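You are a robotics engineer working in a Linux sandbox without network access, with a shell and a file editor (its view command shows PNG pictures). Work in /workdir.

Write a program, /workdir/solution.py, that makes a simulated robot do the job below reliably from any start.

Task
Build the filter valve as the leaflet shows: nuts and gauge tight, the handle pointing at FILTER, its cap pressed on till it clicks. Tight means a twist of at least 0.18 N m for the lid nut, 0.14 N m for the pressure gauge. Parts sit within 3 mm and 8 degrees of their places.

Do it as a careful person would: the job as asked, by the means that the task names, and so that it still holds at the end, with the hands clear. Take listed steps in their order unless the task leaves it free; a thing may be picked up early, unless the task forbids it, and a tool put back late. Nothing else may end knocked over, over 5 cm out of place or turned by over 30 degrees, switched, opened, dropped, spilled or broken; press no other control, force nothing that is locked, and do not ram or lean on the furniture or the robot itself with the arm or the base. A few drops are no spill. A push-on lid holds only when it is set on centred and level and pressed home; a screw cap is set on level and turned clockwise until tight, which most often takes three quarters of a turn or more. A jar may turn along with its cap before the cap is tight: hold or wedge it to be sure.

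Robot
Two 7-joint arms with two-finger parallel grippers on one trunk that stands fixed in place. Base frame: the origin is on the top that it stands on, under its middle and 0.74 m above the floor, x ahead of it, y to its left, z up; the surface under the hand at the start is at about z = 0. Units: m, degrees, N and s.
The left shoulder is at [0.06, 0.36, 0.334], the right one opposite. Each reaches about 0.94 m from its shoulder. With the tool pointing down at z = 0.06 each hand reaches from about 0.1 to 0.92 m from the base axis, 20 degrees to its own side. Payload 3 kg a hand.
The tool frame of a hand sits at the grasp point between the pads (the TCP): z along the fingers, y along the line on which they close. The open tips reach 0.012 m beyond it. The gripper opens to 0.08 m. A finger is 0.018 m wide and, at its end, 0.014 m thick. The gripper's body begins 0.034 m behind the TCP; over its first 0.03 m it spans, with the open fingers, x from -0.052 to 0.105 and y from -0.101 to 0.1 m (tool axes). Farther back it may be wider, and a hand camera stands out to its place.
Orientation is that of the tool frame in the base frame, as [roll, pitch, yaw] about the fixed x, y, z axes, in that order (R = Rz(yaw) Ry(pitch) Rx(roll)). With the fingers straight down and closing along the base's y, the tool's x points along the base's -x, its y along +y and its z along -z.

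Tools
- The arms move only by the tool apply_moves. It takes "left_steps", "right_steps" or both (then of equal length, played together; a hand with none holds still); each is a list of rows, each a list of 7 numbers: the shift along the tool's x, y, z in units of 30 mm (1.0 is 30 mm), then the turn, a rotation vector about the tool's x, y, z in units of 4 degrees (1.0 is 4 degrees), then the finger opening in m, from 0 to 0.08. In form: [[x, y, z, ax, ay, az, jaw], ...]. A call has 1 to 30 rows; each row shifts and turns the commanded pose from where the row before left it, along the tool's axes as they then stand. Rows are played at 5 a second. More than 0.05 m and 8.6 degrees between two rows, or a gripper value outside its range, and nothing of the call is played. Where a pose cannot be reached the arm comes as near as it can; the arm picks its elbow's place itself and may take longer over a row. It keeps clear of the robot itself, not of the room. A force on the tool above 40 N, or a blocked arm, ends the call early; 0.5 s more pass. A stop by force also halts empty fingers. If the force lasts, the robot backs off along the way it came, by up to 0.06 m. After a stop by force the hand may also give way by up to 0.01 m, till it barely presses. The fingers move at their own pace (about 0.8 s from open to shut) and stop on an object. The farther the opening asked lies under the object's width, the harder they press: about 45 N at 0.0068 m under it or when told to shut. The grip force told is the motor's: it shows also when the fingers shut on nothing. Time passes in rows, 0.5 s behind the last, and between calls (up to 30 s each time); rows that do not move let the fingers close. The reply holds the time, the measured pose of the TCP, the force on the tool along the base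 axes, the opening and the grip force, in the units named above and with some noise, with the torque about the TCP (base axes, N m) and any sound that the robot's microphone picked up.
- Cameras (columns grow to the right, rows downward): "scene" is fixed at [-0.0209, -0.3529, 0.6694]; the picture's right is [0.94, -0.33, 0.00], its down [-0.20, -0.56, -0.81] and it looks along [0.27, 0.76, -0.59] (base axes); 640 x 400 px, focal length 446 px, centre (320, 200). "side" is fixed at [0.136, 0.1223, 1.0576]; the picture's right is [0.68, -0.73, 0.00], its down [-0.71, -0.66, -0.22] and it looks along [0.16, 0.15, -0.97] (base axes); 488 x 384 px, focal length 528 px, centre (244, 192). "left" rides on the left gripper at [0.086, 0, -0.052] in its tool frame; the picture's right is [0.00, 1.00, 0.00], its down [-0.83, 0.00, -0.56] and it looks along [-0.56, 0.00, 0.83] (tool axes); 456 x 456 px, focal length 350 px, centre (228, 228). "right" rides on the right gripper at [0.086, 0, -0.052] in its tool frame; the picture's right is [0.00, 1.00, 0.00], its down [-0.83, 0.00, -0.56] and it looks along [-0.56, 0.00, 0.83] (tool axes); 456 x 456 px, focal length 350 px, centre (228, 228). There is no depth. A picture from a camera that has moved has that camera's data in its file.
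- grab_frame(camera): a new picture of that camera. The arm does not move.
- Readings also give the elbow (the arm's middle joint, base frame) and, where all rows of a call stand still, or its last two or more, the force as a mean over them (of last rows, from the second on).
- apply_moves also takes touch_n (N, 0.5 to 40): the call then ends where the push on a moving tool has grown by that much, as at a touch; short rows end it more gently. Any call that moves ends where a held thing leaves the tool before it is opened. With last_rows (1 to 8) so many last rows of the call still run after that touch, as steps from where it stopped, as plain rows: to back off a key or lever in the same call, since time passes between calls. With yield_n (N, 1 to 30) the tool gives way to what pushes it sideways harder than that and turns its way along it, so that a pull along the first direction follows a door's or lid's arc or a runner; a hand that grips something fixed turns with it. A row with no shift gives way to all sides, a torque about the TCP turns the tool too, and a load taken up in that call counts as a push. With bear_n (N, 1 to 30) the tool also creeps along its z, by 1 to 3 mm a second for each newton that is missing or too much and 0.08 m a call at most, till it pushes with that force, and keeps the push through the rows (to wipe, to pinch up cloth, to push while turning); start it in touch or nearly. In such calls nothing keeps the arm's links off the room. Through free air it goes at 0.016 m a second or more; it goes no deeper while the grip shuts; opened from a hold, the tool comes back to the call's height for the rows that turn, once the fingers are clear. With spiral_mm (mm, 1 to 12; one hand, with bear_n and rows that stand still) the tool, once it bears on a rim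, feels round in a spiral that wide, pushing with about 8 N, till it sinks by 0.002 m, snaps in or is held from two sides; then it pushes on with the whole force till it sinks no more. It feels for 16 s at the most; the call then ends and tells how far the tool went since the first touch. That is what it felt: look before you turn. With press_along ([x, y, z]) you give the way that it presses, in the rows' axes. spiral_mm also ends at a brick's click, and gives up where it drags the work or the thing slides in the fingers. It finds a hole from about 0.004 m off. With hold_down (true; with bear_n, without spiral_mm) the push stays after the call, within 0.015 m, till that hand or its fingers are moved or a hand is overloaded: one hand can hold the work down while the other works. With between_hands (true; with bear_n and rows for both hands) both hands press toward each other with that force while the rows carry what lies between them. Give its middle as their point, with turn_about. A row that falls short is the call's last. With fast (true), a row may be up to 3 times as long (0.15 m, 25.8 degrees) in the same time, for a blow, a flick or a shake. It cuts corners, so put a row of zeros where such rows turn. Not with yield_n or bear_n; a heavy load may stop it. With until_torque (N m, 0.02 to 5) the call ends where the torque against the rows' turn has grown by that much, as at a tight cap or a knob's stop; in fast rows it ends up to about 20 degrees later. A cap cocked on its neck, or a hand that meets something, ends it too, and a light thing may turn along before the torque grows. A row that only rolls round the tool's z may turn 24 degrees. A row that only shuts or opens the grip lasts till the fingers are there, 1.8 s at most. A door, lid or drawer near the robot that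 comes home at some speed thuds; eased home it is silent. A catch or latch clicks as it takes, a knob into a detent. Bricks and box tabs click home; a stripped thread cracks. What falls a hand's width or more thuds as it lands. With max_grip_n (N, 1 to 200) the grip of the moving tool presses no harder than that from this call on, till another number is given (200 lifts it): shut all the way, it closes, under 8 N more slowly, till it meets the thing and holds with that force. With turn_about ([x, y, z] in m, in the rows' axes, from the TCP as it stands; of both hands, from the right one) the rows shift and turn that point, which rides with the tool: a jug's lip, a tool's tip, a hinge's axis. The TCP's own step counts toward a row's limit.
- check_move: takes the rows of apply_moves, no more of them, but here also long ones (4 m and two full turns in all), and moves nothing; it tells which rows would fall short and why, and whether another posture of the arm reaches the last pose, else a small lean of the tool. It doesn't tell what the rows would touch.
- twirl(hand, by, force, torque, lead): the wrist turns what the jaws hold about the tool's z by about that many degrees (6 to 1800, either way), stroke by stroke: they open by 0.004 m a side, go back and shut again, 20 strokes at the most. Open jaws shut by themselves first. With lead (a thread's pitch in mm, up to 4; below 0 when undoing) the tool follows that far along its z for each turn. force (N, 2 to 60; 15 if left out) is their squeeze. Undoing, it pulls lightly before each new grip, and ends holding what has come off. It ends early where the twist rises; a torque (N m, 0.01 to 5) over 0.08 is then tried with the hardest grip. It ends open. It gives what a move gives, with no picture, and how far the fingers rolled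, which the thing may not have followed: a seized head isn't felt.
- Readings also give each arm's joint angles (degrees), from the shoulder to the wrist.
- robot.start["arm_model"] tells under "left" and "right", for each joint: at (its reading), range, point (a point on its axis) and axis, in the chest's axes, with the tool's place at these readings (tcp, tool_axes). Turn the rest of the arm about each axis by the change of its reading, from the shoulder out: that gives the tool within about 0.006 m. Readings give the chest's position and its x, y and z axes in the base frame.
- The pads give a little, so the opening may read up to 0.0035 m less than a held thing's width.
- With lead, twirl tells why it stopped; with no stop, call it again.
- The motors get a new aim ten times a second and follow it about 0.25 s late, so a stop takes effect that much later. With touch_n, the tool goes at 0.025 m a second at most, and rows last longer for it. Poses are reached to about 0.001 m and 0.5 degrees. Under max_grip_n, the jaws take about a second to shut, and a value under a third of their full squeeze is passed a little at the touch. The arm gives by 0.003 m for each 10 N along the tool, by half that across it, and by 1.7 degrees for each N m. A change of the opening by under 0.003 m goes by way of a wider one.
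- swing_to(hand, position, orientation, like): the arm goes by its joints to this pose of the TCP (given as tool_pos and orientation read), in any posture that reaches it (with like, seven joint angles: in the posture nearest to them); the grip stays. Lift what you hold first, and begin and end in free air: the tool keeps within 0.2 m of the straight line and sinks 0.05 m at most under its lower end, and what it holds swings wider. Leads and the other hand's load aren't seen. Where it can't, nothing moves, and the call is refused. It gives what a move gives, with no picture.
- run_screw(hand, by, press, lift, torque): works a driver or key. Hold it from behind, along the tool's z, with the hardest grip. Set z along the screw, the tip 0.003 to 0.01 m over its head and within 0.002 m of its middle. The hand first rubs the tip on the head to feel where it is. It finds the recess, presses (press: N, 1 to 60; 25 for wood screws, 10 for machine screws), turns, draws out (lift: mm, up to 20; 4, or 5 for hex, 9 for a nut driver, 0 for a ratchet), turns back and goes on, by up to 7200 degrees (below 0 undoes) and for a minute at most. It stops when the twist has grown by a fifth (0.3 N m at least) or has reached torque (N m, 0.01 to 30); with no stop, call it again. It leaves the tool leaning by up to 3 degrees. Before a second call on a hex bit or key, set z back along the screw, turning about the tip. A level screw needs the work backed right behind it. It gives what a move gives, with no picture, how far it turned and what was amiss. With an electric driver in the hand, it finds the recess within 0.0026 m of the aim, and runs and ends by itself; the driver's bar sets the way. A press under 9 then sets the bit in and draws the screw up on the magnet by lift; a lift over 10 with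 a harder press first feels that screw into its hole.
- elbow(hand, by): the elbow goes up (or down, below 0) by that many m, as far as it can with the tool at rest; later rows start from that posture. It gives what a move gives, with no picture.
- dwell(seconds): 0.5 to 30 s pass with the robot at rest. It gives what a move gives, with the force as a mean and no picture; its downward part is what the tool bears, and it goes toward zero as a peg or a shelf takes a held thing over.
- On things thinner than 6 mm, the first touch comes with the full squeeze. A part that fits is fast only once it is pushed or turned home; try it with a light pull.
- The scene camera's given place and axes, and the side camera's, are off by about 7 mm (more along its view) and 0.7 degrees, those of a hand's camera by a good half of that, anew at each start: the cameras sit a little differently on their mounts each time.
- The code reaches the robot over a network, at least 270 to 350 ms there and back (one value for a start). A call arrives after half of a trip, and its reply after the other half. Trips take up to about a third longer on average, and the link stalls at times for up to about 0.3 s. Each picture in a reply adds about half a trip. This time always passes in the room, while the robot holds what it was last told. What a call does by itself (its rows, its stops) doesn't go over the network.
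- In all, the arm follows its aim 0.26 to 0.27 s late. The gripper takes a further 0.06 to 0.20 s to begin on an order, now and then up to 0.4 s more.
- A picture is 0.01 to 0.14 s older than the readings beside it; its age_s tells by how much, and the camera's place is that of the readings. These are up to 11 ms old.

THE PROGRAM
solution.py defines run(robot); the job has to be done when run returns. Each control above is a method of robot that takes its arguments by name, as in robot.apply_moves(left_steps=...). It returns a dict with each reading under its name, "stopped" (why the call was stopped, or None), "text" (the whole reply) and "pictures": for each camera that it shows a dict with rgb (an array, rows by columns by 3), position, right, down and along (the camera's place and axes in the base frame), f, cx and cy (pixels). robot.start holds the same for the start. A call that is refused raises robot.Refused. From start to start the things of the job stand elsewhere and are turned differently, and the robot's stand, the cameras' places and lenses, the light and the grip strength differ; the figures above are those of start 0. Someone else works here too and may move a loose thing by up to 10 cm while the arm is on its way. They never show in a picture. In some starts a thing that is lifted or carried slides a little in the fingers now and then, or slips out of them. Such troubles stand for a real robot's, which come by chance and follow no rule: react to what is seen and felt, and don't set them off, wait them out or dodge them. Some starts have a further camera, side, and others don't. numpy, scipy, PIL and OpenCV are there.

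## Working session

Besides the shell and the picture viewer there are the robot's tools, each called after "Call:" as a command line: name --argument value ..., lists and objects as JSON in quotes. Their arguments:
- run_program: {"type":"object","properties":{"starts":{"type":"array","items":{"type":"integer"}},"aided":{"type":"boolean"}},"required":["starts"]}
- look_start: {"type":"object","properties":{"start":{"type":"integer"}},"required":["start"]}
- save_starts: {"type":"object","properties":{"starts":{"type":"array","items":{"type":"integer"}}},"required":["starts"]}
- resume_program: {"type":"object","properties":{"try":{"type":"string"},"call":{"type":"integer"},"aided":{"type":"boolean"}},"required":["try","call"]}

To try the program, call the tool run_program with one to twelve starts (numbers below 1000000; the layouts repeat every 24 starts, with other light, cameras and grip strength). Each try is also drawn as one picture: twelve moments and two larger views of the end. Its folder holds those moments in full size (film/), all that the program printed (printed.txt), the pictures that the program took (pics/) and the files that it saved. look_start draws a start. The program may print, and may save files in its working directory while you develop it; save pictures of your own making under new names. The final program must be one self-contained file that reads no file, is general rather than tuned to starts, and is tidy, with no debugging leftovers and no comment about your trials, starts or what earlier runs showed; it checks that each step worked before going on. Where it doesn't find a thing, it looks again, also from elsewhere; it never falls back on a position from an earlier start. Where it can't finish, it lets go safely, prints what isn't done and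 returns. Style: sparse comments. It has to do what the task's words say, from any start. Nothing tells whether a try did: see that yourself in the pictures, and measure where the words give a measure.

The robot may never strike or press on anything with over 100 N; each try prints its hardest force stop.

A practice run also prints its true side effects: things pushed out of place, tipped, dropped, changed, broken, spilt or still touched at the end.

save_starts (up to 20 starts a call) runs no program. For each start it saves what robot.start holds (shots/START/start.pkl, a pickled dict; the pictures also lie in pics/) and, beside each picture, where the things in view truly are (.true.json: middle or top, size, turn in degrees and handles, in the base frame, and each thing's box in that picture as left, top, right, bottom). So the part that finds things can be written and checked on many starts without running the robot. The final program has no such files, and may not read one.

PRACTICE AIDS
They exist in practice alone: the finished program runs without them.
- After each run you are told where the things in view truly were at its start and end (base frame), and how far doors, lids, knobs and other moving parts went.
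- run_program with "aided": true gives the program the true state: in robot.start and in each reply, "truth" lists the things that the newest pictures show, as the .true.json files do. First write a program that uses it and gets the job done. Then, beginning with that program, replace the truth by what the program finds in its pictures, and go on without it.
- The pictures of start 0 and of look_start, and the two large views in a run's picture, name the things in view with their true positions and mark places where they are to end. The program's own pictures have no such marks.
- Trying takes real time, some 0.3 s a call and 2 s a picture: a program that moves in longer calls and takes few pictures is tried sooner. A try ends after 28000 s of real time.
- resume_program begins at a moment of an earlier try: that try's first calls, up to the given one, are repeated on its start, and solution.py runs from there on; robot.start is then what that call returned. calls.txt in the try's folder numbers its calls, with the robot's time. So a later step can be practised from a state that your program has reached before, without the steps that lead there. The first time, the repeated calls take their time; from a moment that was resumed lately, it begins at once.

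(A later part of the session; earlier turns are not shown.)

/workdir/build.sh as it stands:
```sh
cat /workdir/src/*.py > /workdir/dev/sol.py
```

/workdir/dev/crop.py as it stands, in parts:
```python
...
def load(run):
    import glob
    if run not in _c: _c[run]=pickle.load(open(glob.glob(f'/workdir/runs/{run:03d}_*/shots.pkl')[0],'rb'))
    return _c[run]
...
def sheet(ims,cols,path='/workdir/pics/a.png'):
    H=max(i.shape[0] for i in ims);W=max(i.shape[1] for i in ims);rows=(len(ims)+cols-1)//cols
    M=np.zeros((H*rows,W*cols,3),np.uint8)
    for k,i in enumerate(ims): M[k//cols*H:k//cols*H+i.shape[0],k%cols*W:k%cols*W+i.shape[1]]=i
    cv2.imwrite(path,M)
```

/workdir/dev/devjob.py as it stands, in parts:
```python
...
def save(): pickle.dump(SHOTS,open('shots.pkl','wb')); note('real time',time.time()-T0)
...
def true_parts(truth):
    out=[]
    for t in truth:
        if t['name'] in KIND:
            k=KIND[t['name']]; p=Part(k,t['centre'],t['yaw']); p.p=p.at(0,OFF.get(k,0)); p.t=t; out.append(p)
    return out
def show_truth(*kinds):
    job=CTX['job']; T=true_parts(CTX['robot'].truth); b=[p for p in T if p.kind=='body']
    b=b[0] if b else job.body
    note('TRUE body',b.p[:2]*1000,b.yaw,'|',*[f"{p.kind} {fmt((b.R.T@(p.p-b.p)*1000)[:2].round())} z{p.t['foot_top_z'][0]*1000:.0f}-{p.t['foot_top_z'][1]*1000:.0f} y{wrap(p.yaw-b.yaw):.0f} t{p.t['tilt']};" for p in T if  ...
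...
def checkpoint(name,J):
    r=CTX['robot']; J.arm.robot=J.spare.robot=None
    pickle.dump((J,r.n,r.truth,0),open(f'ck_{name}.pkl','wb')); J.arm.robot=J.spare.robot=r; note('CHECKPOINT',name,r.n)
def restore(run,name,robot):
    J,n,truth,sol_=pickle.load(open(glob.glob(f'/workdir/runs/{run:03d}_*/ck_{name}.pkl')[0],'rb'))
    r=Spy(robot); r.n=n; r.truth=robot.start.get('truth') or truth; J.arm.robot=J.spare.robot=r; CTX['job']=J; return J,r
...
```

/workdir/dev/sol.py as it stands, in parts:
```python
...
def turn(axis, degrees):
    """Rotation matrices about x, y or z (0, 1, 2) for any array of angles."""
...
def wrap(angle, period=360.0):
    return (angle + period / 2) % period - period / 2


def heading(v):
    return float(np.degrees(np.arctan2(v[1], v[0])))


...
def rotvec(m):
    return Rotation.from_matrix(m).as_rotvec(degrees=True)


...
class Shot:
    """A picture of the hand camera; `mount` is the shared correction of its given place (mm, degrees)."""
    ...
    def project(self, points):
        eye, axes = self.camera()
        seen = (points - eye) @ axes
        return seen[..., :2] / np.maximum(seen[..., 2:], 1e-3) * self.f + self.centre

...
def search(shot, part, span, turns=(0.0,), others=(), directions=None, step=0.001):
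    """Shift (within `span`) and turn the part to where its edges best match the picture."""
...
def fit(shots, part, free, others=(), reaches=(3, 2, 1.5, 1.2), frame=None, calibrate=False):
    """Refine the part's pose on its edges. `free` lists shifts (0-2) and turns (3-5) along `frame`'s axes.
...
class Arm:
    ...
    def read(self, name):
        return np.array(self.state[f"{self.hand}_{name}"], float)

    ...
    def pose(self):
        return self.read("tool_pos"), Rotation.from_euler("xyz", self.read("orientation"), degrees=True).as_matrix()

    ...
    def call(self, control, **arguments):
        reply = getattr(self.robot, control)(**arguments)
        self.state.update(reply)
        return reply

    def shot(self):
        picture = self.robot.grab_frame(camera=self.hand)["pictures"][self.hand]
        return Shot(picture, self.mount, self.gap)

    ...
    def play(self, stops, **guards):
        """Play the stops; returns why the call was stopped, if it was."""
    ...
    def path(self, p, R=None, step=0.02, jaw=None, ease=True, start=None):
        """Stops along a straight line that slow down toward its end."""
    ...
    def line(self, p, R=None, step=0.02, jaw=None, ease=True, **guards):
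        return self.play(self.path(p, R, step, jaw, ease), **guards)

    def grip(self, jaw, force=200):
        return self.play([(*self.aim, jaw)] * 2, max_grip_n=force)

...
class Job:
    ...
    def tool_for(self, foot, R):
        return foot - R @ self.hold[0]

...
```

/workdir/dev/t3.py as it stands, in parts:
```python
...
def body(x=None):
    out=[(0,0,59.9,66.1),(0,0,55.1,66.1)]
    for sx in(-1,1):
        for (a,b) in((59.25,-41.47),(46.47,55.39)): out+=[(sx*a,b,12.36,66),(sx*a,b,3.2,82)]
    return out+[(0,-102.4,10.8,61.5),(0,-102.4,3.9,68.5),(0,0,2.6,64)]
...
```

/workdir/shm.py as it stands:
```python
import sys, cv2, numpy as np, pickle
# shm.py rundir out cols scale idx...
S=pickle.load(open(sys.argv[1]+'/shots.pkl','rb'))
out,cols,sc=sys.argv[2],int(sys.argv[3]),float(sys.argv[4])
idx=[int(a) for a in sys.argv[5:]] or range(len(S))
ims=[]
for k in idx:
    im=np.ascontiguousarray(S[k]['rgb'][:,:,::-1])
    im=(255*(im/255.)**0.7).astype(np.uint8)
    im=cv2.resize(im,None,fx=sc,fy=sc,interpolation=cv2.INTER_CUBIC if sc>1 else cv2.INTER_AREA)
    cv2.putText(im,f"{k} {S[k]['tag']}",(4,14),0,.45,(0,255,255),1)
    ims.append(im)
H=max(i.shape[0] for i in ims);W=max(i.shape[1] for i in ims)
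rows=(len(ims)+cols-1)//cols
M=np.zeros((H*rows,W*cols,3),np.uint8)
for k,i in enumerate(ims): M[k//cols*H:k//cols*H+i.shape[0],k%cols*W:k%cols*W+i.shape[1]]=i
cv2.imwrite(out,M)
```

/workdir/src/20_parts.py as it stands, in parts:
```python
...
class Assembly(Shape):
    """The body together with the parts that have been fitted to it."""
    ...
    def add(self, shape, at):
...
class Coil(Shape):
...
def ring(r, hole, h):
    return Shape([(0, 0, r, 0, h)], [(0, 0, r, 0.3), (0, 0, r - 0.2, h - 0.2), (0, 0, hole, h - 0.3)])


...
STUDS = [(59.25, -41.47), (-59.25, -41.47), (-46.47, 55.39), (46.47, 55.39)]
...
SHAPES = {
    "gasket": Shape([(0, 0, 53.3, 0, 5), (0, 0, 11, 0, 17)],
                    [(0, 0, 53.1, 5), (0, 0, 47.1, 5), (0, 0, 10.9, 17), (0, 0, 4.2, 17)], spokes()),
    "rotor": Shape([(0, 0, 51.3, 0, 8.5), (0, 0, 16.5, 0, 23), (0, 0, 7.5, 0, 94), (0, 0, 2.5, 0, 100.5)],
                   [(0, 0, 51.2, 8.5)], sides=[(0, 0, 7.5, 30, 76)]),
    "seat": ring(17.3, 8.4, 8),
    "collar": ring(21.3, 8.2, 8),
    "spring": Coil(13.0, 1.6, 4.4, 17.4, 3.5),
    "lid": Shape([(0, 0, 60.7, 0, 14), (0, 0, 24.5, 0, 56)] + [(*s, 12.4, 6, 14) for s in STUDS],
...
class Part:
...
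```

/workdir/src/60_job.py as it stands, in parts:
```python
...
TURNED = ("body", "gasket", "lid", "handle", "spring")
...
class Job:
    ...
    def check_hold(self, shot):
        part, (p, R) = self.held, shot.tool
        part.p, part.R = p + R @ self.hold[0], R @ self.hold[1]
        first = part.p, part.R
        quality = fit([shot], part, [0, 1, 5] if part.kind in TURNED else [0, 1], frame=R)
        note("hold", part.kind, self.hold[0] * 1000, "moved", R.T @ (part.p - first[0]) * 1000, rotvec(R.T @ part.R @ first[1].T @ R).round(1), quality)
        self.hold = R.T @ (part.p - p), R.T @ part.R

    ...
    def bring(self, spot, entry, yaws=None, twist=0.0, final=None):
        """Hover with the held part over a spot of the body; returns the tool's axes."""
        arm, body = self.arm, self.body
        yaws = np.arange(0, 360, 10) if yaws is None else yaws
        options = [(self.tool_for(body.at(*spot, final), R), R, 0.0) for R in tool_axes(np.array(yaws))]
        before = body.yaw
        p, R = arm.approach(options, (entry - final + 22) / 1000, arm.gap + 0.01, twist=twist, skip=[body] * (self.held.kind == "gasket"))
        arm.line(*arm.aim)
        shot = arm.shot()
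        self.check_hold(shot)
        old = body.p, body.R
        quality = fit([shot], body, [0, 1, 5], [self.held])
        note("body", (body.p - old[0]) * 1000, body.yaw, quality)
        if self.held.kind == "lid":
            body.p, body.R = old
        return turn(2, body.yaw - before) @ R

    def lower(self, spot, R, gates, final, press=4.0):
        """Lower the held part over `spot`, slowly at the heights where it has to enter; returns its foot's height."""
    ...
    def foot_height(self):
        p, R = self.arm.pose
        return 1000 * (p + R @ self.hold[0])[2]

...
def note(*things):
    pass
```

View /workdir/pics/a.png

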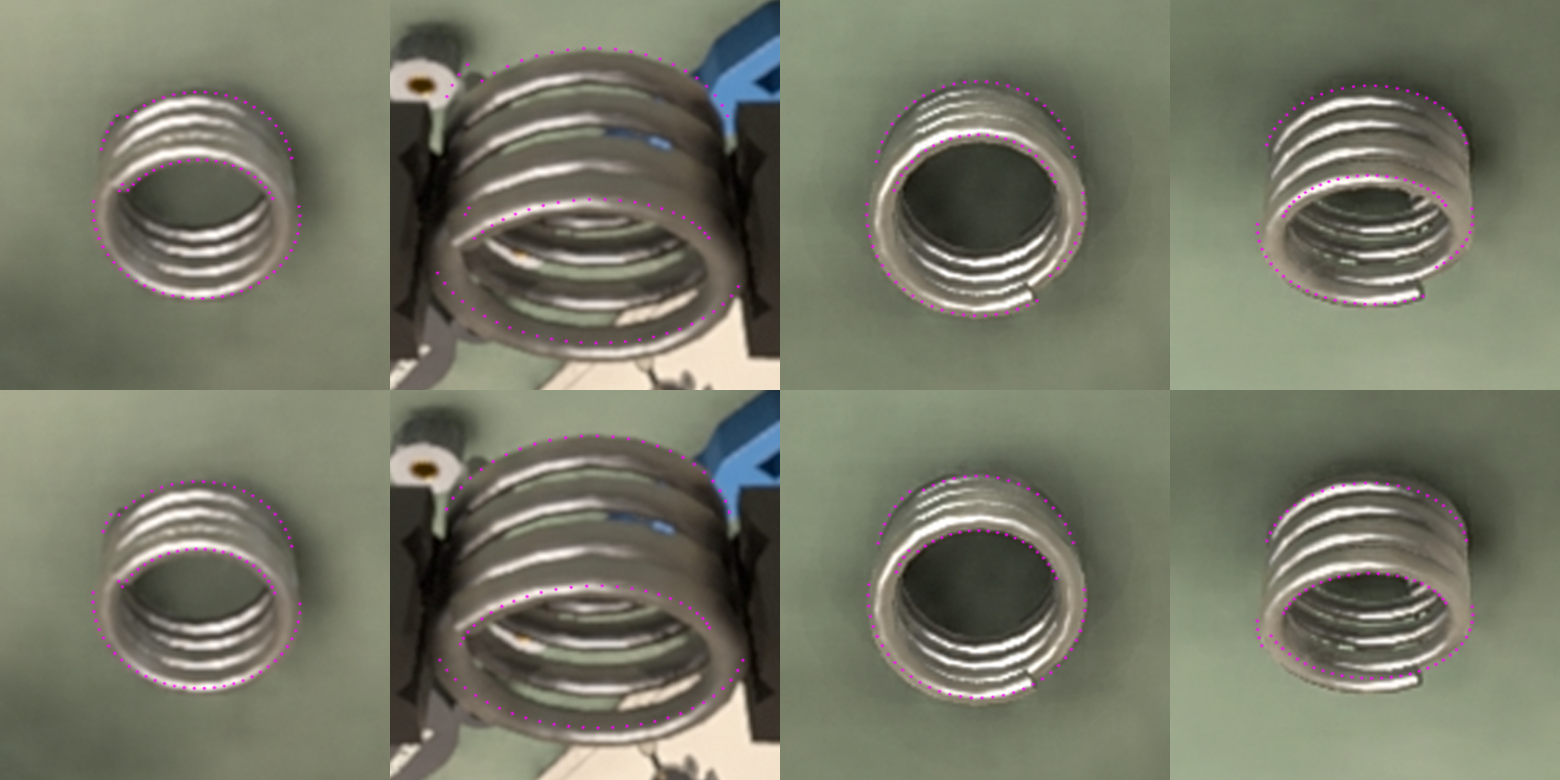

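```bash
cd /workdir && python - <<'E'
s=open('src/20_parts.py').read()
s=s.replace('Coil(13.0, 1.6, 4.4, 17.4, 3.5)','Coil(12.9, 1.4, 4.0, 17.8, 4)')
s=s.replace('[(0, 0, r, 0.3), (0, 0, r - 0.2, h - 0.2), (0, 0, hole, h - 0.3)]','[(0, 0, r - 0.1, 0.5), (0, 0, r, h - 0.4), (0, 0, hole, h)]').replace('ring(17.3, 8.4, 8)','ring(17, 9.6, 8)')
s=s.replace("sides=[(0, 0, 7.5, 30, 76)]","sides=[(0, 0, 8, 30, 74)]").replace("(0, 0, 7.5, 0, 94)","(0, 0, 8, 0, 94)")
open('src/20_parts.py','w').write(s)
s=open('src/60_job.py').read()
s=s.replace('''        quality = fit([shot], part, [0, 1, 5] if part.kind in TURNED else [0, 1], frame=R)
''','''        search(shot, part, 0.003, np.arange(-12, 13, 1.5) if part.kind in TURNED else (0,), step=0.0006)
        quality = fit([shot], part, [0, 1, 5] if part.kind in TURNED else [0, 1], frame=R)
''').replace('''        return turn(2, body.yaw - before) @ R
''','''        if self.held.kind in ("gasket", "rotor", "lid", "handle"):
            R = turn(2, wrap(body.yaw - heading((R @ self.hold[1])[:, 0]), 72 if self.held.kind == "gasket" else 180)) @ R
        return R
''')
open('src/60_job.py','w').write(s)
E
sh build.sh
cat >> dev/devjob.py <<'E'
def rebuild(J,*items):
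    J.body.shape=Assembly()
    for k,at in items: J.body.shape.add(SHAPES[k],np.array(at)/1000)
    for p in J.room.parts:
        if p.kind!='body': p.shape=SHAPES[p.kind]
def true_body(J):
    J.arm.shot(); T=true_parts(CTX['robot'].truth); b=[p for p in T if p.kind=='body'][0]; J.body.p,J.body.R=b.p,b.R
E
cat > solution.py <<'E'
import sys; sys.path.insert(0,'/workdir/dev')
from devjob import *
def run(robot):
    J,r=restore(17,'lid',robot); A=J.arm; B=J.body; r.n=208
    rebuild(J,('rotor',(0,0,49)),('lid',(0,0,60)))
    A.state.update(robot.start); A.aim=A.pose; A.jaw=0
    try:
        true_body(J); T=true_parts(r.truth); note(A.gap)
        J.room.parts=[p for p in J.room.parts if p.kind!='nut']+[p for p in T if p.kind=='nut' and p.t['foot_top_z'][0]<.01]
        J.held=Part('nut',(0,0)); J.hold=(np.array([0,0,.015]),A.pose[1].T)
        R=J.bring(STUDS[0],82,twist=45,final=74); checkpoint('nut',J)
        R=R@turn(2,-45)
        z=J.lower(STUDS[0],R,[82],74,4); A.shot(); show_truth('nut'); checkpoint('nut2',J)
        for k in range(14):
            p,R0=A.aim
            stops=[(p,R0@turn(2,a),0.0) for a in np.arange(15,91,15)]
            st=A.play(stops,bear_n=4,until_torque=.2,max_grip_n=40)
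            note('stroke',k,J.foot_height(),A.read('ft_force'),A.read('moment'),A.gap,A.read('gripper_force'),str(st))
            if st: break
            A.grip(.033)
            p=A.pose[0]
            A.play([(p,R0@turn(2,a),.033) for a in np.arange(67.5,-1,-22.5)])
            if k%3==0: A.shot(); show_truth('nut')
            A.grip(0,40)
        A.grip(.036); A.shot(); show_truth('nut','lid')
    except Trouble as e: note('TROUBLE',str(e))
    finally: save()
E
```

```text
(no output)
```

Call:
resume_program --try "017_start14" --call 208 --aided true

```text
start 14: the program ran to its end; ended at 524 s after 78 calls; force stops 0; side effects: none; picture: runs/018_start14/film.png
truly, at the start (base frame, m): filter valve body middle [0.371, 0.62, 0.041], turned -90.0 degrees; spider gasket middle [0.282, 0.43, 0.009], turned -174.0 degrees; valve rotor middle [0.255, 0.183, 0.05], turned 174.0 degrees; spring seat middle [0.522, 0.638, 0.004], turned 91.0 degrees; spring seat middle [0.26, 0.785, 0.004], turned 72.0 degrees; valve spring middle [0.335, 0.288, 0.01], turned -97.0 degrees; valve lid middle [0.459, 0.255, 0.028], turned -90.0 degrees; thrust collar middle [0.21, 0.532, 0.004], turned 80.0 degrees; valve handle middle [0.519, 0.475, 0.009], turned 168.0 degrees; lid nut middle [0.372, 0.44, 0.008], turned -92.0 degrees; lid nut middle [0.498, 0.367, 0.008], turned -63.0 degrees; lid nut middle [0.373, 0.491, 0.008], turned -103.0 degrees; lid nut middle [0.423, 0.435, 0.008], turned -94.0 degrees; stem cap middle [0.172, 0.708, 0.006], turned -95.0 degrees; pressure gauge middle [0.382, 0.821, 0.015], turned 6.0 degrees; carton of backwash hose middle [0.655, 0.0, 0.04], turned -92.0 degrees
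truly, at the end (base frame, m): filter valve body middle [0.404, 0.675, 0.041], turned -104.0 degrees; valve rotor middle [0.413, 0.673, 0.099], turned 77.0 degrees; valve lid middle [0.417, 0.672, 0.088], turned -104.0 degrees; thrust collar middle [0.21, 0.532, 0.004], turned 80.0 degrees; valve handle middle [0.519, 0.475, 0.009], turned 168.0 degrees; lid nut middle [0.359, 0.625, 0.086], turned -64.0 degrees; lid nut middle [0.498, 0.367, 0.008], turned -63.0 degrees; lid nut middle [0.306, 0.476, 0.008], turned -102.0 degrees; lid nut middle [0.423, 0.435, 0.008], turned -94.0 degrees; stem cap middle [0.172, 0.708, 0.006], turned -95.0 degrees; pressure gauge middle [0.382, 0.821, 0.015], turned 6.0 degrees; filter valve leaflet middle [0.664, 0.45, 0.133], turned -90.0 degrees; carton of filter cartridges middle [0.655, 0.86, 0.06], turned -87.0 degrees
```

```bash
cd /workdir && cat runs/018*/log.txt | grep -v refused; python shm.py runs/018_start14 pics/a.png 4 .85
```

```text
#209/0 0.0247
#217/1 hold nut [0 0 15.0] moved [-0.672 -0.215 0.000931] [-0 0 -0] 0.642
#217/1 body [-0.376 -0.128 0] -93.6 0.349
#217/1 CHECKPOINT nut 217
#218/1   down 94 93.9 [-0.1 -0.4] [-0.5 0.6 -0.7] [0.01 -0.04 0] False
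#219/1   down 86 86.2 [-0 0.7] [0 -1.4 0.1] [-0.01 0.02 0.01] False
#220/1   down 79 78.9 [0.1 0] [-0.9 -0.4 -0.1] [-0.01 0.01 -0.01] False
#221/1   down 76.5 78.8 [0.1 0] [-0.4 -0.6 0.4] [-0.03 0.04 -0.02] True
#222/2 TRUE body [377.5 616.5] -93.0 | nut [59.0 -41.0] z79-95 y43 t0;
#222/2 CHECKPOINT nut2 222
#223/2 stroke 0 78.5 [-1.8 -1.6 4.1] [-0.07 -0.03 0.04] 0.0239 [35.6] None
#226/3 TRUE body [377.5 616.5] -93.0 | nut [59.0 -41.0] z79-95 y-47 t0;
#228/3 stroke 1 76.4 [-1.5 0.7 3.9] [-0.01 0.04 -0.01] 0.0247 [35.9] None
#232/3 stroke 2 74.4 [-3.5 -0.6 3.4] [0.01 0.03 0] 0.0236 [35.7] None
#236/3 stroke 3 72.3 [2.0 2.9 2.9] [-0.11 0.07 0.01] 0.0255 [35.0] None
#239/4 TRUE body [377.4 629.0] -96.0 | nut [59.0 -42.0] z78-94 y43 t0;
#241/4 stroke 4 64.8 [-3.4 -0.8 0.2] [-0.01 -0.05 0.06] 0 [27.1] None
#245/4 stroke 5 57.7 [-0.5 -0.2 0.7] [0.01 0.01 0.07] 0 [27.8] None
#249/4 stroke 6 50.9 [0.4 -0.4 0.6] [0.06 -0.02 -0.02] 0 [27.6] None
#252/5 TRUE body [399.3 660.0] -102.0 | nut [58.0 -41.0] z78-94 y44 t0;
#254/5 stroke 7 44.6 [0 -0.8 0.5] [-0.01 0 -0.03] 0 [27.5] None
#258/5 stroke 8 37.9 [-1.6 0.7 1.3] [0.09 -0.07 0.1] 0 [28.1] None
#262/5 stroke 9 30.2 [-0.3 -0.8 0] [0.01 -0.04 0.04] 0 [28.1] None
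#265/6 TRUE body [397.9 666.8] -110.0 | nut [58.0 -41.0] z78-94 y39 t0;
#267/6 stroke 10 23.1 [-1.7 0 0] [0 -0.08 0.08] 0 [27.5] None
#271/6 stroke 11 16.3 [-1.3 0 0.2] [-0.04 -0.01 0.02] 0 [28.5] None
#275/6 stroke 12 9.0 [-0.4 0.4 0.6] [-0.03 0.01 0.04] 0.0002 [28.1] None
#278/7 TRUE body [413.2 672.7] -104.0 | nut [59.0 -41.0] z78-94 y40 t0;
#280/7 stroke 13 2.3 [0 -0.4 0.9] [-0.03 -0.01 -0.01] 0 [28.5] None
#285/8 TRUE body [413.2 672.7] -104.0 | lid [-0 0] z60-116 y0 t0; nut [59.0 -41.0] z78-94 y40 t0;
#285/8 real time 205.7
```

View /workdir/pics/a.png

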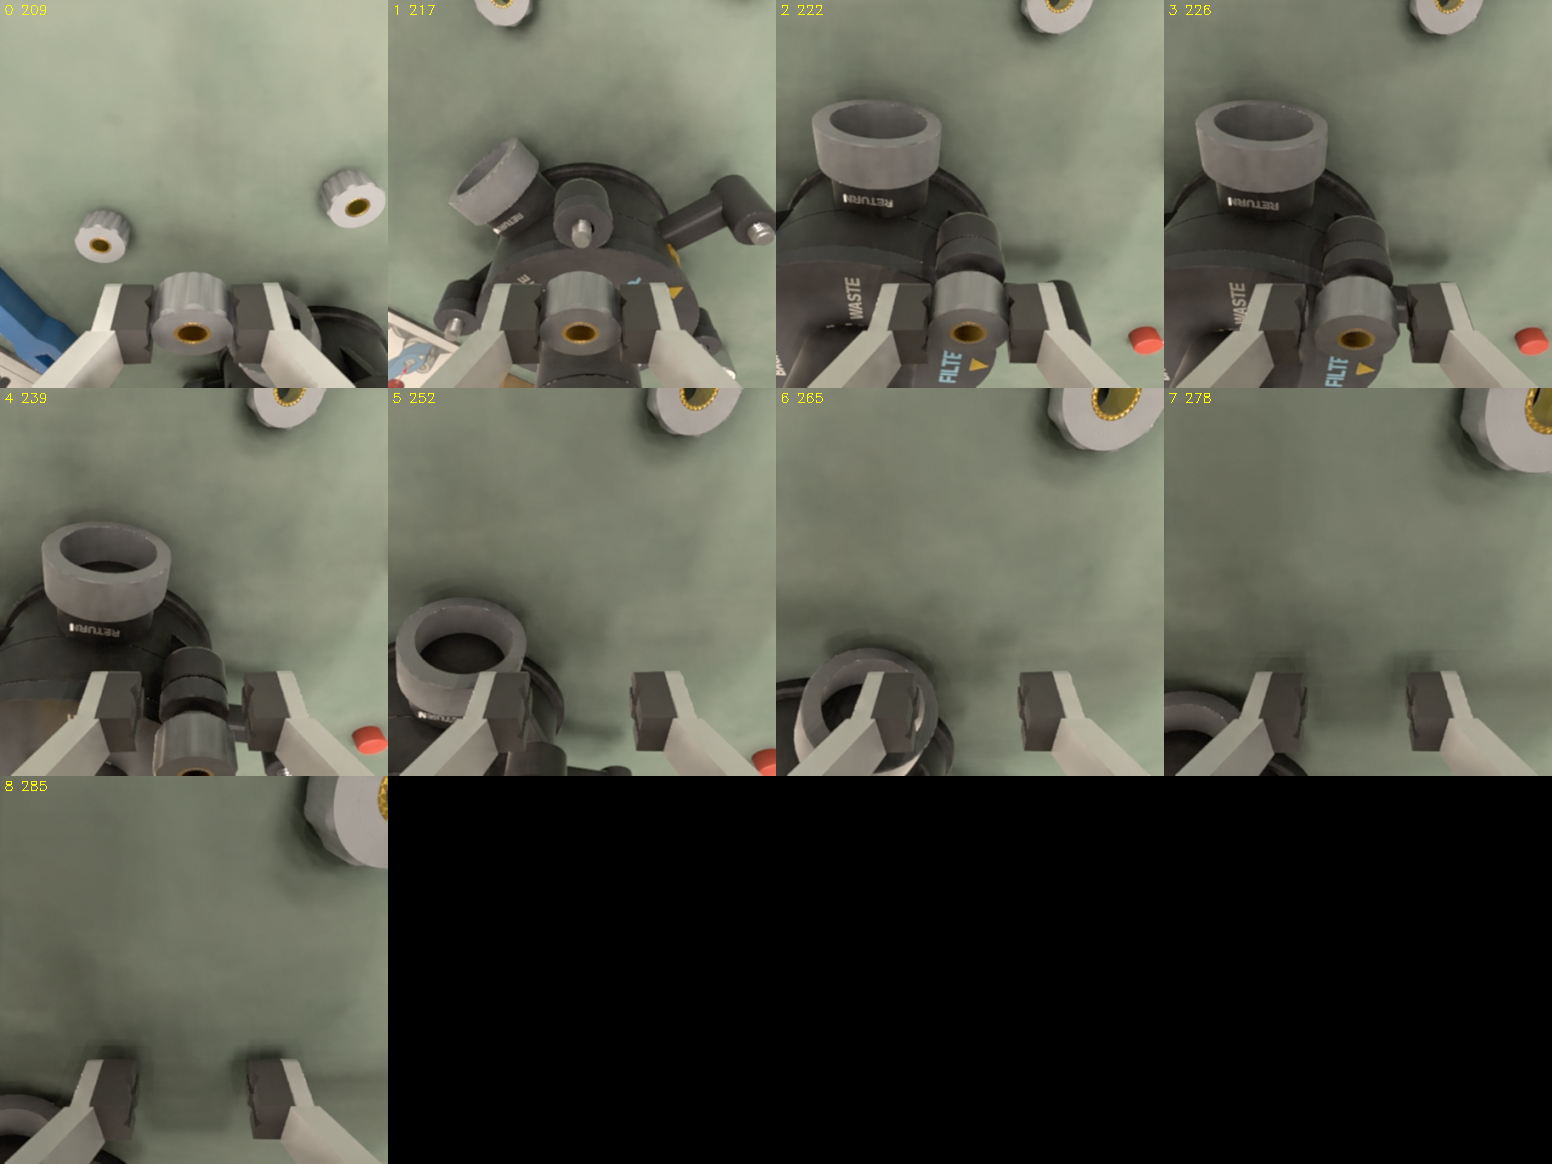

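```bash
cd /workdir && python - <<'E'
s=open('solution.py').read()
a=s.index('        for k in range(14):'); b=s.index('    except Trouble')
s=s[:a]+'''        for k,(by,tq) in enumerate(((80,.2),(100,.2),(200,.2),(360,.2),(1800,.22),(720,.3),(90,.45),(90,.7))):
            rep=A.call('twirl',hand='left',by=by,force=15,torque=tq,lead=1.0)
            note('twirl',by,tq,J.foot_height(),A.pose[0]*1000,rotvec(R.T@A.pose[1]),A.read('moment'),A.gap); print(rep['text'][-420:],file=LOG)
            A.shot(); show_truth('nut')
            A.aim=(A.pose[0],R@turn(2,rotvec(R.T@A.pose[1])[2])); A.jaw=.034
            A.line(A.aim[0],R)
'''+s[b:]
open('solution.py','w').write(s)
E
```

```text
(no output)
```

Call:
resume_program --try "017_start14" --call 208 --aided true

```text
start 14: the program ran to its end; ended at 544 s after 38 calls; force stops 0; side effects: valve rotor is still touched; picture: runs/019_start14/film.png
truly, at the start (base frame, m): filter valve body middle [0.371, 0.62, 0.041], turned -90.0 degrees; spider gasket middle [0.282, 0.43, 0.009], turned -174.0 degrees; valve rotor middle [0.255, 0.183, 0.05], turned 174.0 degrees; spring seat middle [0.522, 0.638, 0.004], turned 91.0 degrees; spring seat middle [0.26, 0.785, 0.004], turned 72.0 degrees; valve spring middle [0.335, 0.288, 0.01], turned -97.0 degrees; valve lid middle [0.459, 0.255, 0.028], turned -90.0 degrees; thrust collar middle [0.21, 0.532, 0.004], turned 80.0 degrees; valve handle middle [0.519, 0.475, 0.009], turned 168.0 degrees; lid nut middle [0.372, 0.44, 0.008], turned -92.0 degrees; lid nut middle [0.498, 0.367, 0.008], turned -63.0 degrees; lid nut middle [0.373, 0.491, 0.008], turned -103.0 degrees; lid nut middle [0.423, 0.435, 0.008], turned -94.0 degrees; stem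 cap middle [0.172, 0.708, 0.006], turned -95.0 degrees; pressure gauge middle [0.382, 0.821, 0.015], turned 6.0 degrees; carton of backwash hose middle [0.655, 0.0, 0.04], turned -92.0 degrees
truly, at the end (base frame, m): filter valve body middle [0.26, 0.528, 0.041], turned 156.0 degrees; valve lid middle [0.254, 0.516, 0.088], turned 156.0 degrees; thrust collar middle [0.15, 0.562, 0.004], turned 66.0 degrees; valve handle middle [0.519, 0.475, 0.009], turned 168.0 degrees; lid nut middle [0.22, 0.581, 0.085], turned -119.0 degrees; lid nut middle [0.498, 0.367, 0.008], turned -63.0 degrees; lid nut middle [0.414, 0.406, 0.008], turned -56.0 degrees; stem cap middle [0.172, 0.708, 0.006], turned -95.0 degrees; pressure gauge middle [0.382, 0.821, 0.015], turned 6.0 degrees; filter valve leaflet middle [0.664, 0.45, 0.133], turned -90.0 degrees; carton of filter cartridges middle [0.655, 0.86, 0.06], turned -87.0 degrees
```

```bash
cd /workdir && cat runs/019*/log.txt | grep -v refused | grep -vE "^(left_|right_|chest|clock)" | cut -c1-330 | tail -n +9
```

```text
#221/2 CHECKPOINT nut2 221
#222/2    >> fingers rolled 80.0
#222/2    >> strokes 2
#222/2 twirl 80 0.2 78.4 [333.3 560.1 93.4] [-0.223 0.0969 79.8] [-0.01 -0.02 0.01] 0.0386
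n: [-179.9, -0.1, 175.1]
fingers rolled: 80.0
strokes: 2
#223/3 TRUE body [377.5 617.5] -93.0 | nut [59.0 -41.0] z79-95 y-43 t0;
#225/3    >> fingers rolled 100.0
#225/3    >> strokes 2
#225/3 twirl 100 0.2 77.7 [332.9 560.6 92.7] [0.0732 0.0874 100.1] [-0.01 0 -0.01] 0.0394
tion: [-179.9, -0.1, 175.1]
fingers rolled: 100.0
strokes: 2
#226/4 TRUE body [377.5 617.3] -94.0 | nut [59.0 -40.0] z78-94 y-142 t0;
#228/4    >> fingers rolled 200.0
#228/4    >> strokes 4
#228/4 twirl 200 0.2 78.2 [332.6 560.8 93.2] [0.289 0.034 140.3] [0.01 0.01 -0.02] 0.0392
n: [-179.9, -0.1, 175.1]
fingers rolled: 200.0
strokes: 4
#229/5 TRUE body [399.7 584.4] -126.0 | nut [59.0 -41.0] z78-94 y56 t0;
#231/5    >> fingers rolled 360.0
#231/5    >> strokes 6
#231/5 twirl 360 0.2 77.4 [332.1 559.7 92.4] [-0.647 0.531 -168.7] [0.01 0 0] 0.0596
on: [-179.9, -0.1, 175.1]
fingers rolled: 360.0
strokes: 6
#232/6 TRUE body [360.0 491.9] 148.0 | nut [59.0 -41.0] z77-93 y85 t0; nut [52.0 57.0] z0-16 y114 t0; nut [-92.0 36.0] z0-16 y151 t0;
#233/6    >> left hand out of reach, approached as far as the arm can row 20 (row 20: joint 7 at its end (1 is at the shoulder); short by 0.0 m and 6.0 degrees)
#234/6    >> fingers rolled 0
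#234/6    >> strokes 0
#234/6 twirl 1800 0.22 77.6 [332.6 559.5 92.6] [0.07 0.192 -40.1] [0.06 -0.01 0.06] 0
.9, 0.5, -0.8]
fingers rolled: 0.0
strokes: 0
stopped: the jaws are shut, and hold nothing
#235/7 TRUE body [257.1 519.3] 156.0 | nut [34.0 70.0] z0-16 y104 t0;
#236/7    >> left hand out of reach, approached as far as the arm can row 1 (row 1: joint 7 at its end (1 is at the shoulder); short by 0.0 m and 6.0 degrees)
#237/7    >> fingers rolled 0
#237/7    >> strokes 0
#237/7 twirl 720 0.3 77.7 [333.1 559.6 92.7] [-0.0265 0.227 -39.8] [0.02 0 0.05] 0.0002
: [-1.0, 0.4, 0.2]
fingers rolled: 0.0
strokes: 0
stopped: the jaws are shut, and hold nothing
#238/8 TRUE body [256.1 519.3] 156.0 | nut [33.0 70.0] z0-16 y104 t0;
#239/8    >> left hand out of reach, approached as far as the arm can row 1 (row 1: joint 7 at its end (1 is at the shoulder); short by 0.001 m and 6.0 degrees)
#240/8    >> fingers rolled 0
#240/8    >> strokes 0
#240/8 twirl 90 0.45 78.8 [333.6 560.0 93.8] [-0.0345 -0.096 -39.5] [-0.02 0.02 0.07] 0
[0.0, 0.8, -0.1]
fingers rolled: 0.0
strokes: 0
stopped: the jaws are shut, and hold nothing
#241/9 TRUE body [256.1 519.3] 156.0 | nut [33.0 70.0] z0-16 y104 t0;
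#242/9    >> left hand out of reach, approached as far as the arm can row 1 (row 1: joint 7 at its end (1 is at the shoulder); short by 0.001 m and 6.0 degrees)
#243/9    >> fingers rolled 0
#243/9    >> strokes 0
#243/9 twirl 90 0.7 78.2 [334.2 560.5 93.2] [-0.138 -0.384 -39.4] [-0.01 0.05 0] 0
0.2, 0.0, -0.4]
fingers rolled: 0.0
strokes: 0
stopped: the jaws are shut, and hold nothing
#244/10 TRUE body [256.1 519.3] 156.0 | nut [33.0 70.0] z0-16 y104 t0;
#245/10    >> left hand out of reach, approached as far as the arm can row 1 (row 1: joint 7 at its end (1 is at the shoulder); short by 0.001 m and 6.0 degrees)
#245/10 real time 257.5
```

```bash
cd /workdir && python - <<'E'
s=open('solution.py').read()
a=s.index('        for k,(by,tq)'); b=s.index('    except Trouble')
s=s[:a]+'''        p0=J.tool_for(B.at(*STUDS[0],78.2),R); A.line(p0,R)
        for k in range(26):
            p=p0-[0,0,min(k*.00025,.003)]
            st=A.play([(p,R@turn(2,a),0.0) for a in np.arange(15,91,15)],until_torque=.1,max_grip_n=25)
            note('stroke',k,J.foot_height(),rotvec(R.T@A.pose[1])[2],A.read('ft_force'),A.read('moment'),A.gap,A.read('gripper_force'),str(st))
            if st: break
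            A.play([(p,R@turn(2,90),.032)]+[(p,R@turn(2,a),.032) for a in np.arange(67.5,-1,-22.5)]+[(p,R,.032),(p,R,0)],max_grip_n=25)
            if k%4==0: A.shot(); show_truth('nut')
        A.shot(); show_truth('nut'); checkpoint('snug',J)
        p=A.aim[0]; a0=rotvec(R.T@A.pose[1])[2]
        A.play([(p,A.aim[1],.032)]+[(p,R@turn(2,a),.032) for a in np.linspace(a0,0,5)]+[(p,R,.032),(p,R,0)],max_grip_n=60)
        for a in np.arange(4,61,4):
            st=A.play([(p,R@turn(2,a),0.0)]*4)
            note('tighten',a,rotvec(R.T@A.pose[1])[2],A.read('left_mean force'[5:]),A.read('moment'),A.gap,A.read('gripper_force'),str(st))
            if a%12==0: A.shot(); show_truth('nut')
        A.grip(.036); A.shot(); show_truth('nut','lid')
'''+s[b:]
open('solution.py','w').write(s)
E
```

```text
(no output)
```

Call:
resume_program --try "017_start14" --call 208 --aided true

```text
start 14: the program ran to its end; ended at 544 s after 74 calls; force stops 0; side effects: none; picture: runs/020_start14/film.png
truly, at the start (base frame, m): filter valve body middle [0.371, 0.62, 0.041], turned -90.0 degrees; spider gasket middle [0.282, 0.43, 0.009], turned -174.0 degrees; valve rotor middle [0.255, 0.183, 0.05], turned 174.0 degrees; spring seat middle [0.522, 0.638, 0.004], turned 91.0 degrees; spring seat middle [0.26, 0.785, 0.004], turned 72.0 degrees; valve spring middle [0.335, 0.288, 0.01], turned -97.0 degrees; valve lid middle [0.459, 0.255, 0.028], turned -90.0 degrees; thrust collar middle [0.21, 0.532, 0.004], turned 80.0 degrees; valve handle middle [0.519, 0.475, 0.009], turned 168.0 degrees; lid nut middle [0.372, 0.44, 0.008], turned -92.0 degrees; lid nut middle [0.498, 0.367, 0.008], turned -63.0 degrees; lid nut middle [0.373, 0.491, 0.008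], turned -103.0 degrees; lid nut middle [0.423, 0.435, 0.008], turned -94.0 degrees; stem cap middle [0.172, 0.708, 0.006], turned -95.0 degrees; pressure gauge middle [0.382, 0.821, 0.015], turned 6.0 degrees; carton of backwash hose middle [0.655, 0.0, 0.04], turned -92.0 degrees
truly, at the end (base frame, m): filter valve body middle [0.394, 0.586, 0.041], turned -129.0 degrees; valve rotor middle [0.401, 0.58, 0.099], turned 52.0 degrees; valve lid middle [0.404, 0.578, 0.088], turned -129.0 degrees; thrust collar middle [0.21, 0.532, 0.004], turned 80.0 degrees; valve handle middle [0.519, 0.475, 0.009], turned 168.0 degrees; lid nut middle [0.332, 0.56, 0.082], turned -108.0 degrees; lid nut middle [0.498, 0.367, 0.008], turned -63.0 degrees; lid nut middle [0.306, 0.476, 0.008], turned -102.0 degrees; lid nut middle [0.423, 0.435, 0.008], turned -94.0 degrees; stem cap middle [0.172, 0.708, 0.006], turned -95.0 degrees; pressure gauge middle [0.382, 0.821, 0.015], turned 6.0 degrees; filter valve leaflet middle [0.664, 0.45, 0.133], turned -90.0 degrees; carton of filter cartridges middle [0.655, 0.86, 0.06], turned -87.0 degrees
```

```bash
cd /workdir && cat runs/020*/log.txt | grep -v refused | grep -vE "^(left_|right_|chest|clock)" | cut -c1-200 | tail -n +3
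```

```text
#217/1 body [-0.371 0.00676 0] -93.5 0.341
#217/1 CHECKPOINT nut 217
#218/1   down 94 94.6 [0.3 0.2] [-0.1 0.2 0.3] [-0.01 -0.02 0] False
#219/1   down 86 86.5 [0.3 -0.7] [0.2 0.7 -0.2] [0 0.01 -0.01] False
#220/1   down 79 78.7 [0.2 1.0] [-1.0 -0.2 -0.1] [0 -0.03 0] True
#221/2 TRUE body [377.5 617.5] -93.0 | nut [59.0 -41.0] z79-95 y36 t0;
#221/2 CHECKPOINT nut2 221
#223/2 stroke 0 78.3 89.7 [0.2 -2.1 -0.5] [0.09 0.05 0.01] 0.0247 [21.5] None
#225/3 TRUE body [377.5 616.5] -93.0 | nut [59.0 -41.0] z79-95 y-53 t0;
#226/3 stroke 1 77.5 90.1 [-0.3 0.4 1.2] [-0.01 0.01 0.01] 0.0248 [24.3] None
#228/3 stroke 2 77.7 90.2 [-2.1 0.4 0] [0.01 0.03 0.03] 0.0246 [23.8] None
#230/3 stroke 3 77.7 90.3 [-0.3 0.3 -0.4] [0 -0.01 -0.01] 0.0246 [22.5] None
#232/3 stroke 4 76.9 90.0 [0.6 -0.9 -0.3] [0.01 0.04 0] 0.0247 [23.3] None
#234/4 TRUE body [377.5 616.5] -93.0 | nut [59.0 -41.0] z77-93 y-52 t0;
#235/4 stroke 5 76.8 90.1 [0.1 0.4 0.2] [0.01 -0.03 0.04] 0.0251 [22.8] None
#237/4 stroke 6 76.1 89.9 [0.9 0.6 0.8] [-0.01 -0.02 -0.02] 0.0246 [23.2] None
#239/4 stroke 7 76.6 90.2 [-0.5 -0.9 3.1] [-0.01 -0.01 0.03] 0.0248 [23.5] None
#241/4 stroke 8 75.7 90.1 [1.3 -0.1 0.3] [0.07 0.06 -0.02] 0.0247 [23.6] None
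#243/5 TRUE body [377.5 616.3] -94.0 | nut [59.0 -41.0] z76-92 y-52 t0;
#244/5 stroke 9 75.2 89.9 [0.8 0.1 -0.1] [0.07 0.01 -0.02] 0.0249 [22.9] None
#246/5 stroke 10 75.2 90.2 [-1.0 -0.2 -0.6] [0.07 0.05 -0.04] 0.0246 [23.5] None
#248/5 stroke 11 75.6 90.2 [0.4 -0.6 3.2] [-0.03 0.01 -0.04] 0.0248 [23.5] None
#250/5 stroke 12 74.3 90.1 [-0.2 -1.3 1.4] [0.08 0.02 -0.04] 0.0247 [21.5] None
#252/6 TRUE body [377.5 615.3] -94.0 | nut [58.0 -42.0] z75-91 y-52 t0;
#253/6 stroke 13 73.9 90.1 [-0.3 -0.8 1.2] [0.11 -0.02 0.01] 0.0251 [24.1] None
#255/6 stroke 14 74.0 90.0 [-1.0 -1.3 0.1] [0.11 0.05 -0.05] 0.0247 [22.8] None
#257/6 stroke 15 74.0 89.2 [0.2 -1.2 0.5] [0.04 0.03 -0.06] 0.025 [21.7] stopped in row 6 (left hand): the torque grew by the amount asked; the commanded pose is now the measured one
#258/7 TRUE body [377.5 615.3] -94.0 | nut [58.0 -42.0] z74-90 y38 t0;
#258/7 CHECKPOINT snug 258
#260/7 tighten 4 4.2 [-0.26 -0.42 -0.11] [0.04 -0.07 -0.01] 0.0244 [36.1] None
#261/7 tighten 8 8.0 [0.36 1.8 -0.16] [-0.07 0.08 0.08] 0.024 [36.2] None
#262/7 tighten 12 12.0 [-0.38 0.49 -0.41] [-0.03 0.06 0.1] 0.024 [35.7] None
#263/8 TRUE body [377.5 615.3] -94.0 | nut [58.0 -42.0] z74-90 y31 t0;
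#264/8 tighten 16 15.9 [-0.83 0.42 -0.95] [0 -0.19 0.05] 0.024 [35.6] None
#265/8 tighten 20 19.9 [-1.9 0.17 -0.58] [0.11 -0.15 0.06] 0.024 [36.1] None
#266/8 tighten 24 23.8 [-0.78 0.13 -1.2] [0.03 -0.14 0.06] 0.0236 [36.0] None
#267/9 TRUE body [382.4 611.5] -99.0 | nut [59.0 -42.0] z74-90 y26 t0;
#268/9 tighten 28 28.0 [-0.62 0.39 -1.1] [0.03 -0.13 0.03] 0.0239 [36.1] None
#269/9 tighten 32 31.8 [-1.7 0.84 -0.67] [-0.03 -0.13 0.12] 0.0241 [36.4] None
#270/9 tighten 36 35.9 [-0.43 0.96 -0.84] [0 0.07 0.04] 0.0241 [36.1] None
#271/10 TRUE body [390.0 602.9] -109.0 | nut [59.0 -41.0] z74-90 y24 t0;
#272/10 tighten 40 39.7 [-1.4 -0.06 -0.23] [-0.07 -0.09 0.14] 0.0241 [35.2] None
#273/10 tighten 44 43.8 [-0.37 0.7 -0.24] [0.05 0.01 0.02] 0.0241 [36.3] None
#274/10 tighten 48 47.9 [-0.04 1.2 0.03] [0.01 -0.06 0.13] 0.0241 [35.9] None
#275/11 TRUE body [396.4 592.5] -118.0 | nut [59.0 -42.0] z74-90 y22 t0;
#276/11 tighten 52 52.0 [-0.35 -0.22 -0.28] [-0.23 -0.1 0.11] 0.0241 [35.6] None
#277/11 tighten 56 56.0 [-0.17 0.78 -0.33] [-0.09 0.08 0.05] 0.0241 [36.0] None
#278/11 tighten 60 59.9 [-0.35 0.51 -0.67] [0.11 -0.04 0.01] 0.0241 [36.7] None
#279/12 TRUE body [401.4 580.0] -129.0 | nut [59.0 -41.0] z74-90 y21 t0;
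#281/13 TRUE body [401.4 580.0] -129.0 | lid [-0 -0] z60-116 y0 t0; nut [59.0 -41.0] z74-90 y21 t0;
#281/13 real time 279.5
```

```bash
cd /workdir/dev && cat t5.py; ls ../pics; cat > t9.py <<'E'
from t4 import *
S=load(16); S8=load(18); c=np.array([0.52,1.8,2.8,0.144,-0.0204,0.463])
ims=[]
def draw(pic,body,zc,R,r0,r1,Rn):
    sh=Shot(pic,c,.08); im=cv2.resize((255*(sh.rgb[:,:,::-1]/255.)**.7).astype(np.uint8),None,fx=1.7,fy=1.7,interpolation=cv2.INTER_CUBIC)
    for ang in (0,90,180):
        for r,RR,col in((r0,R,(0,255,0)),(r1,R,(255,0,255)),(r1,Rn,(255,255,0))):
            for a in np.radians(np.arange(0,360,8)):
                u=sh.project(body.at(*(turn(2,ang)@[r,RR*np.cos(a),zc+RR*np.sin(a)])))
                cv2.circle(im,tuple(np.round(((u+.5)*1.7-.5)*16).astype(int)),16,col,-1,cv2.LINE_AA,4)
    return im
b=Part('body',(.3803,.6197),-90.2); b2=Part('body',(.3775,.6168),-93.4)
import sys; P=list(map(float,sys.argv[1:]))
sheet([draw(S[1],b,*P),draw(S8[2],b2,*P)],2)
E
python t9.py 26 22 78 94 16
```

```text
from t4 import *
def ortho(sh,part,z,x0,x1,y0,y1,sc=8,grid=10):
    X,Y=np.meshgrid(np.arange(x0,x1,1/sc),np.arange(y0,y1,1/sc))
    P=part.p+np.stack([X,Y,np.full_like(X,z)],-1)@part.R.T/1000
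    im=np.ascontiguousarray(sh.sample(sh.project(P),sh.rgb)[:,:,::-1])
    if grid:
      for x in range(int(np.ceil(x0/grid))*grid,x1,grid):
        for y in range(int(np.ceil(y0/grid))*grid,y1,grid): cv2.circle(im,(int((x-x0)*sc),int((y-y0)*sc)),3 if x==0 or y==0 else 1,(0,0,255),-1)
    return im
if __name__=='__main__':
    p=Part('handle',(.5245,.4995),168.3)
    sheet([np.rot90(ortho(Shot(S[k],c6,.08),p,18,-22,22,-40,95,10)).copy() for k in(21,22)],1)
a.png
b.png
lay.png
m0.png
m1.png
m2.png
m3.png
```

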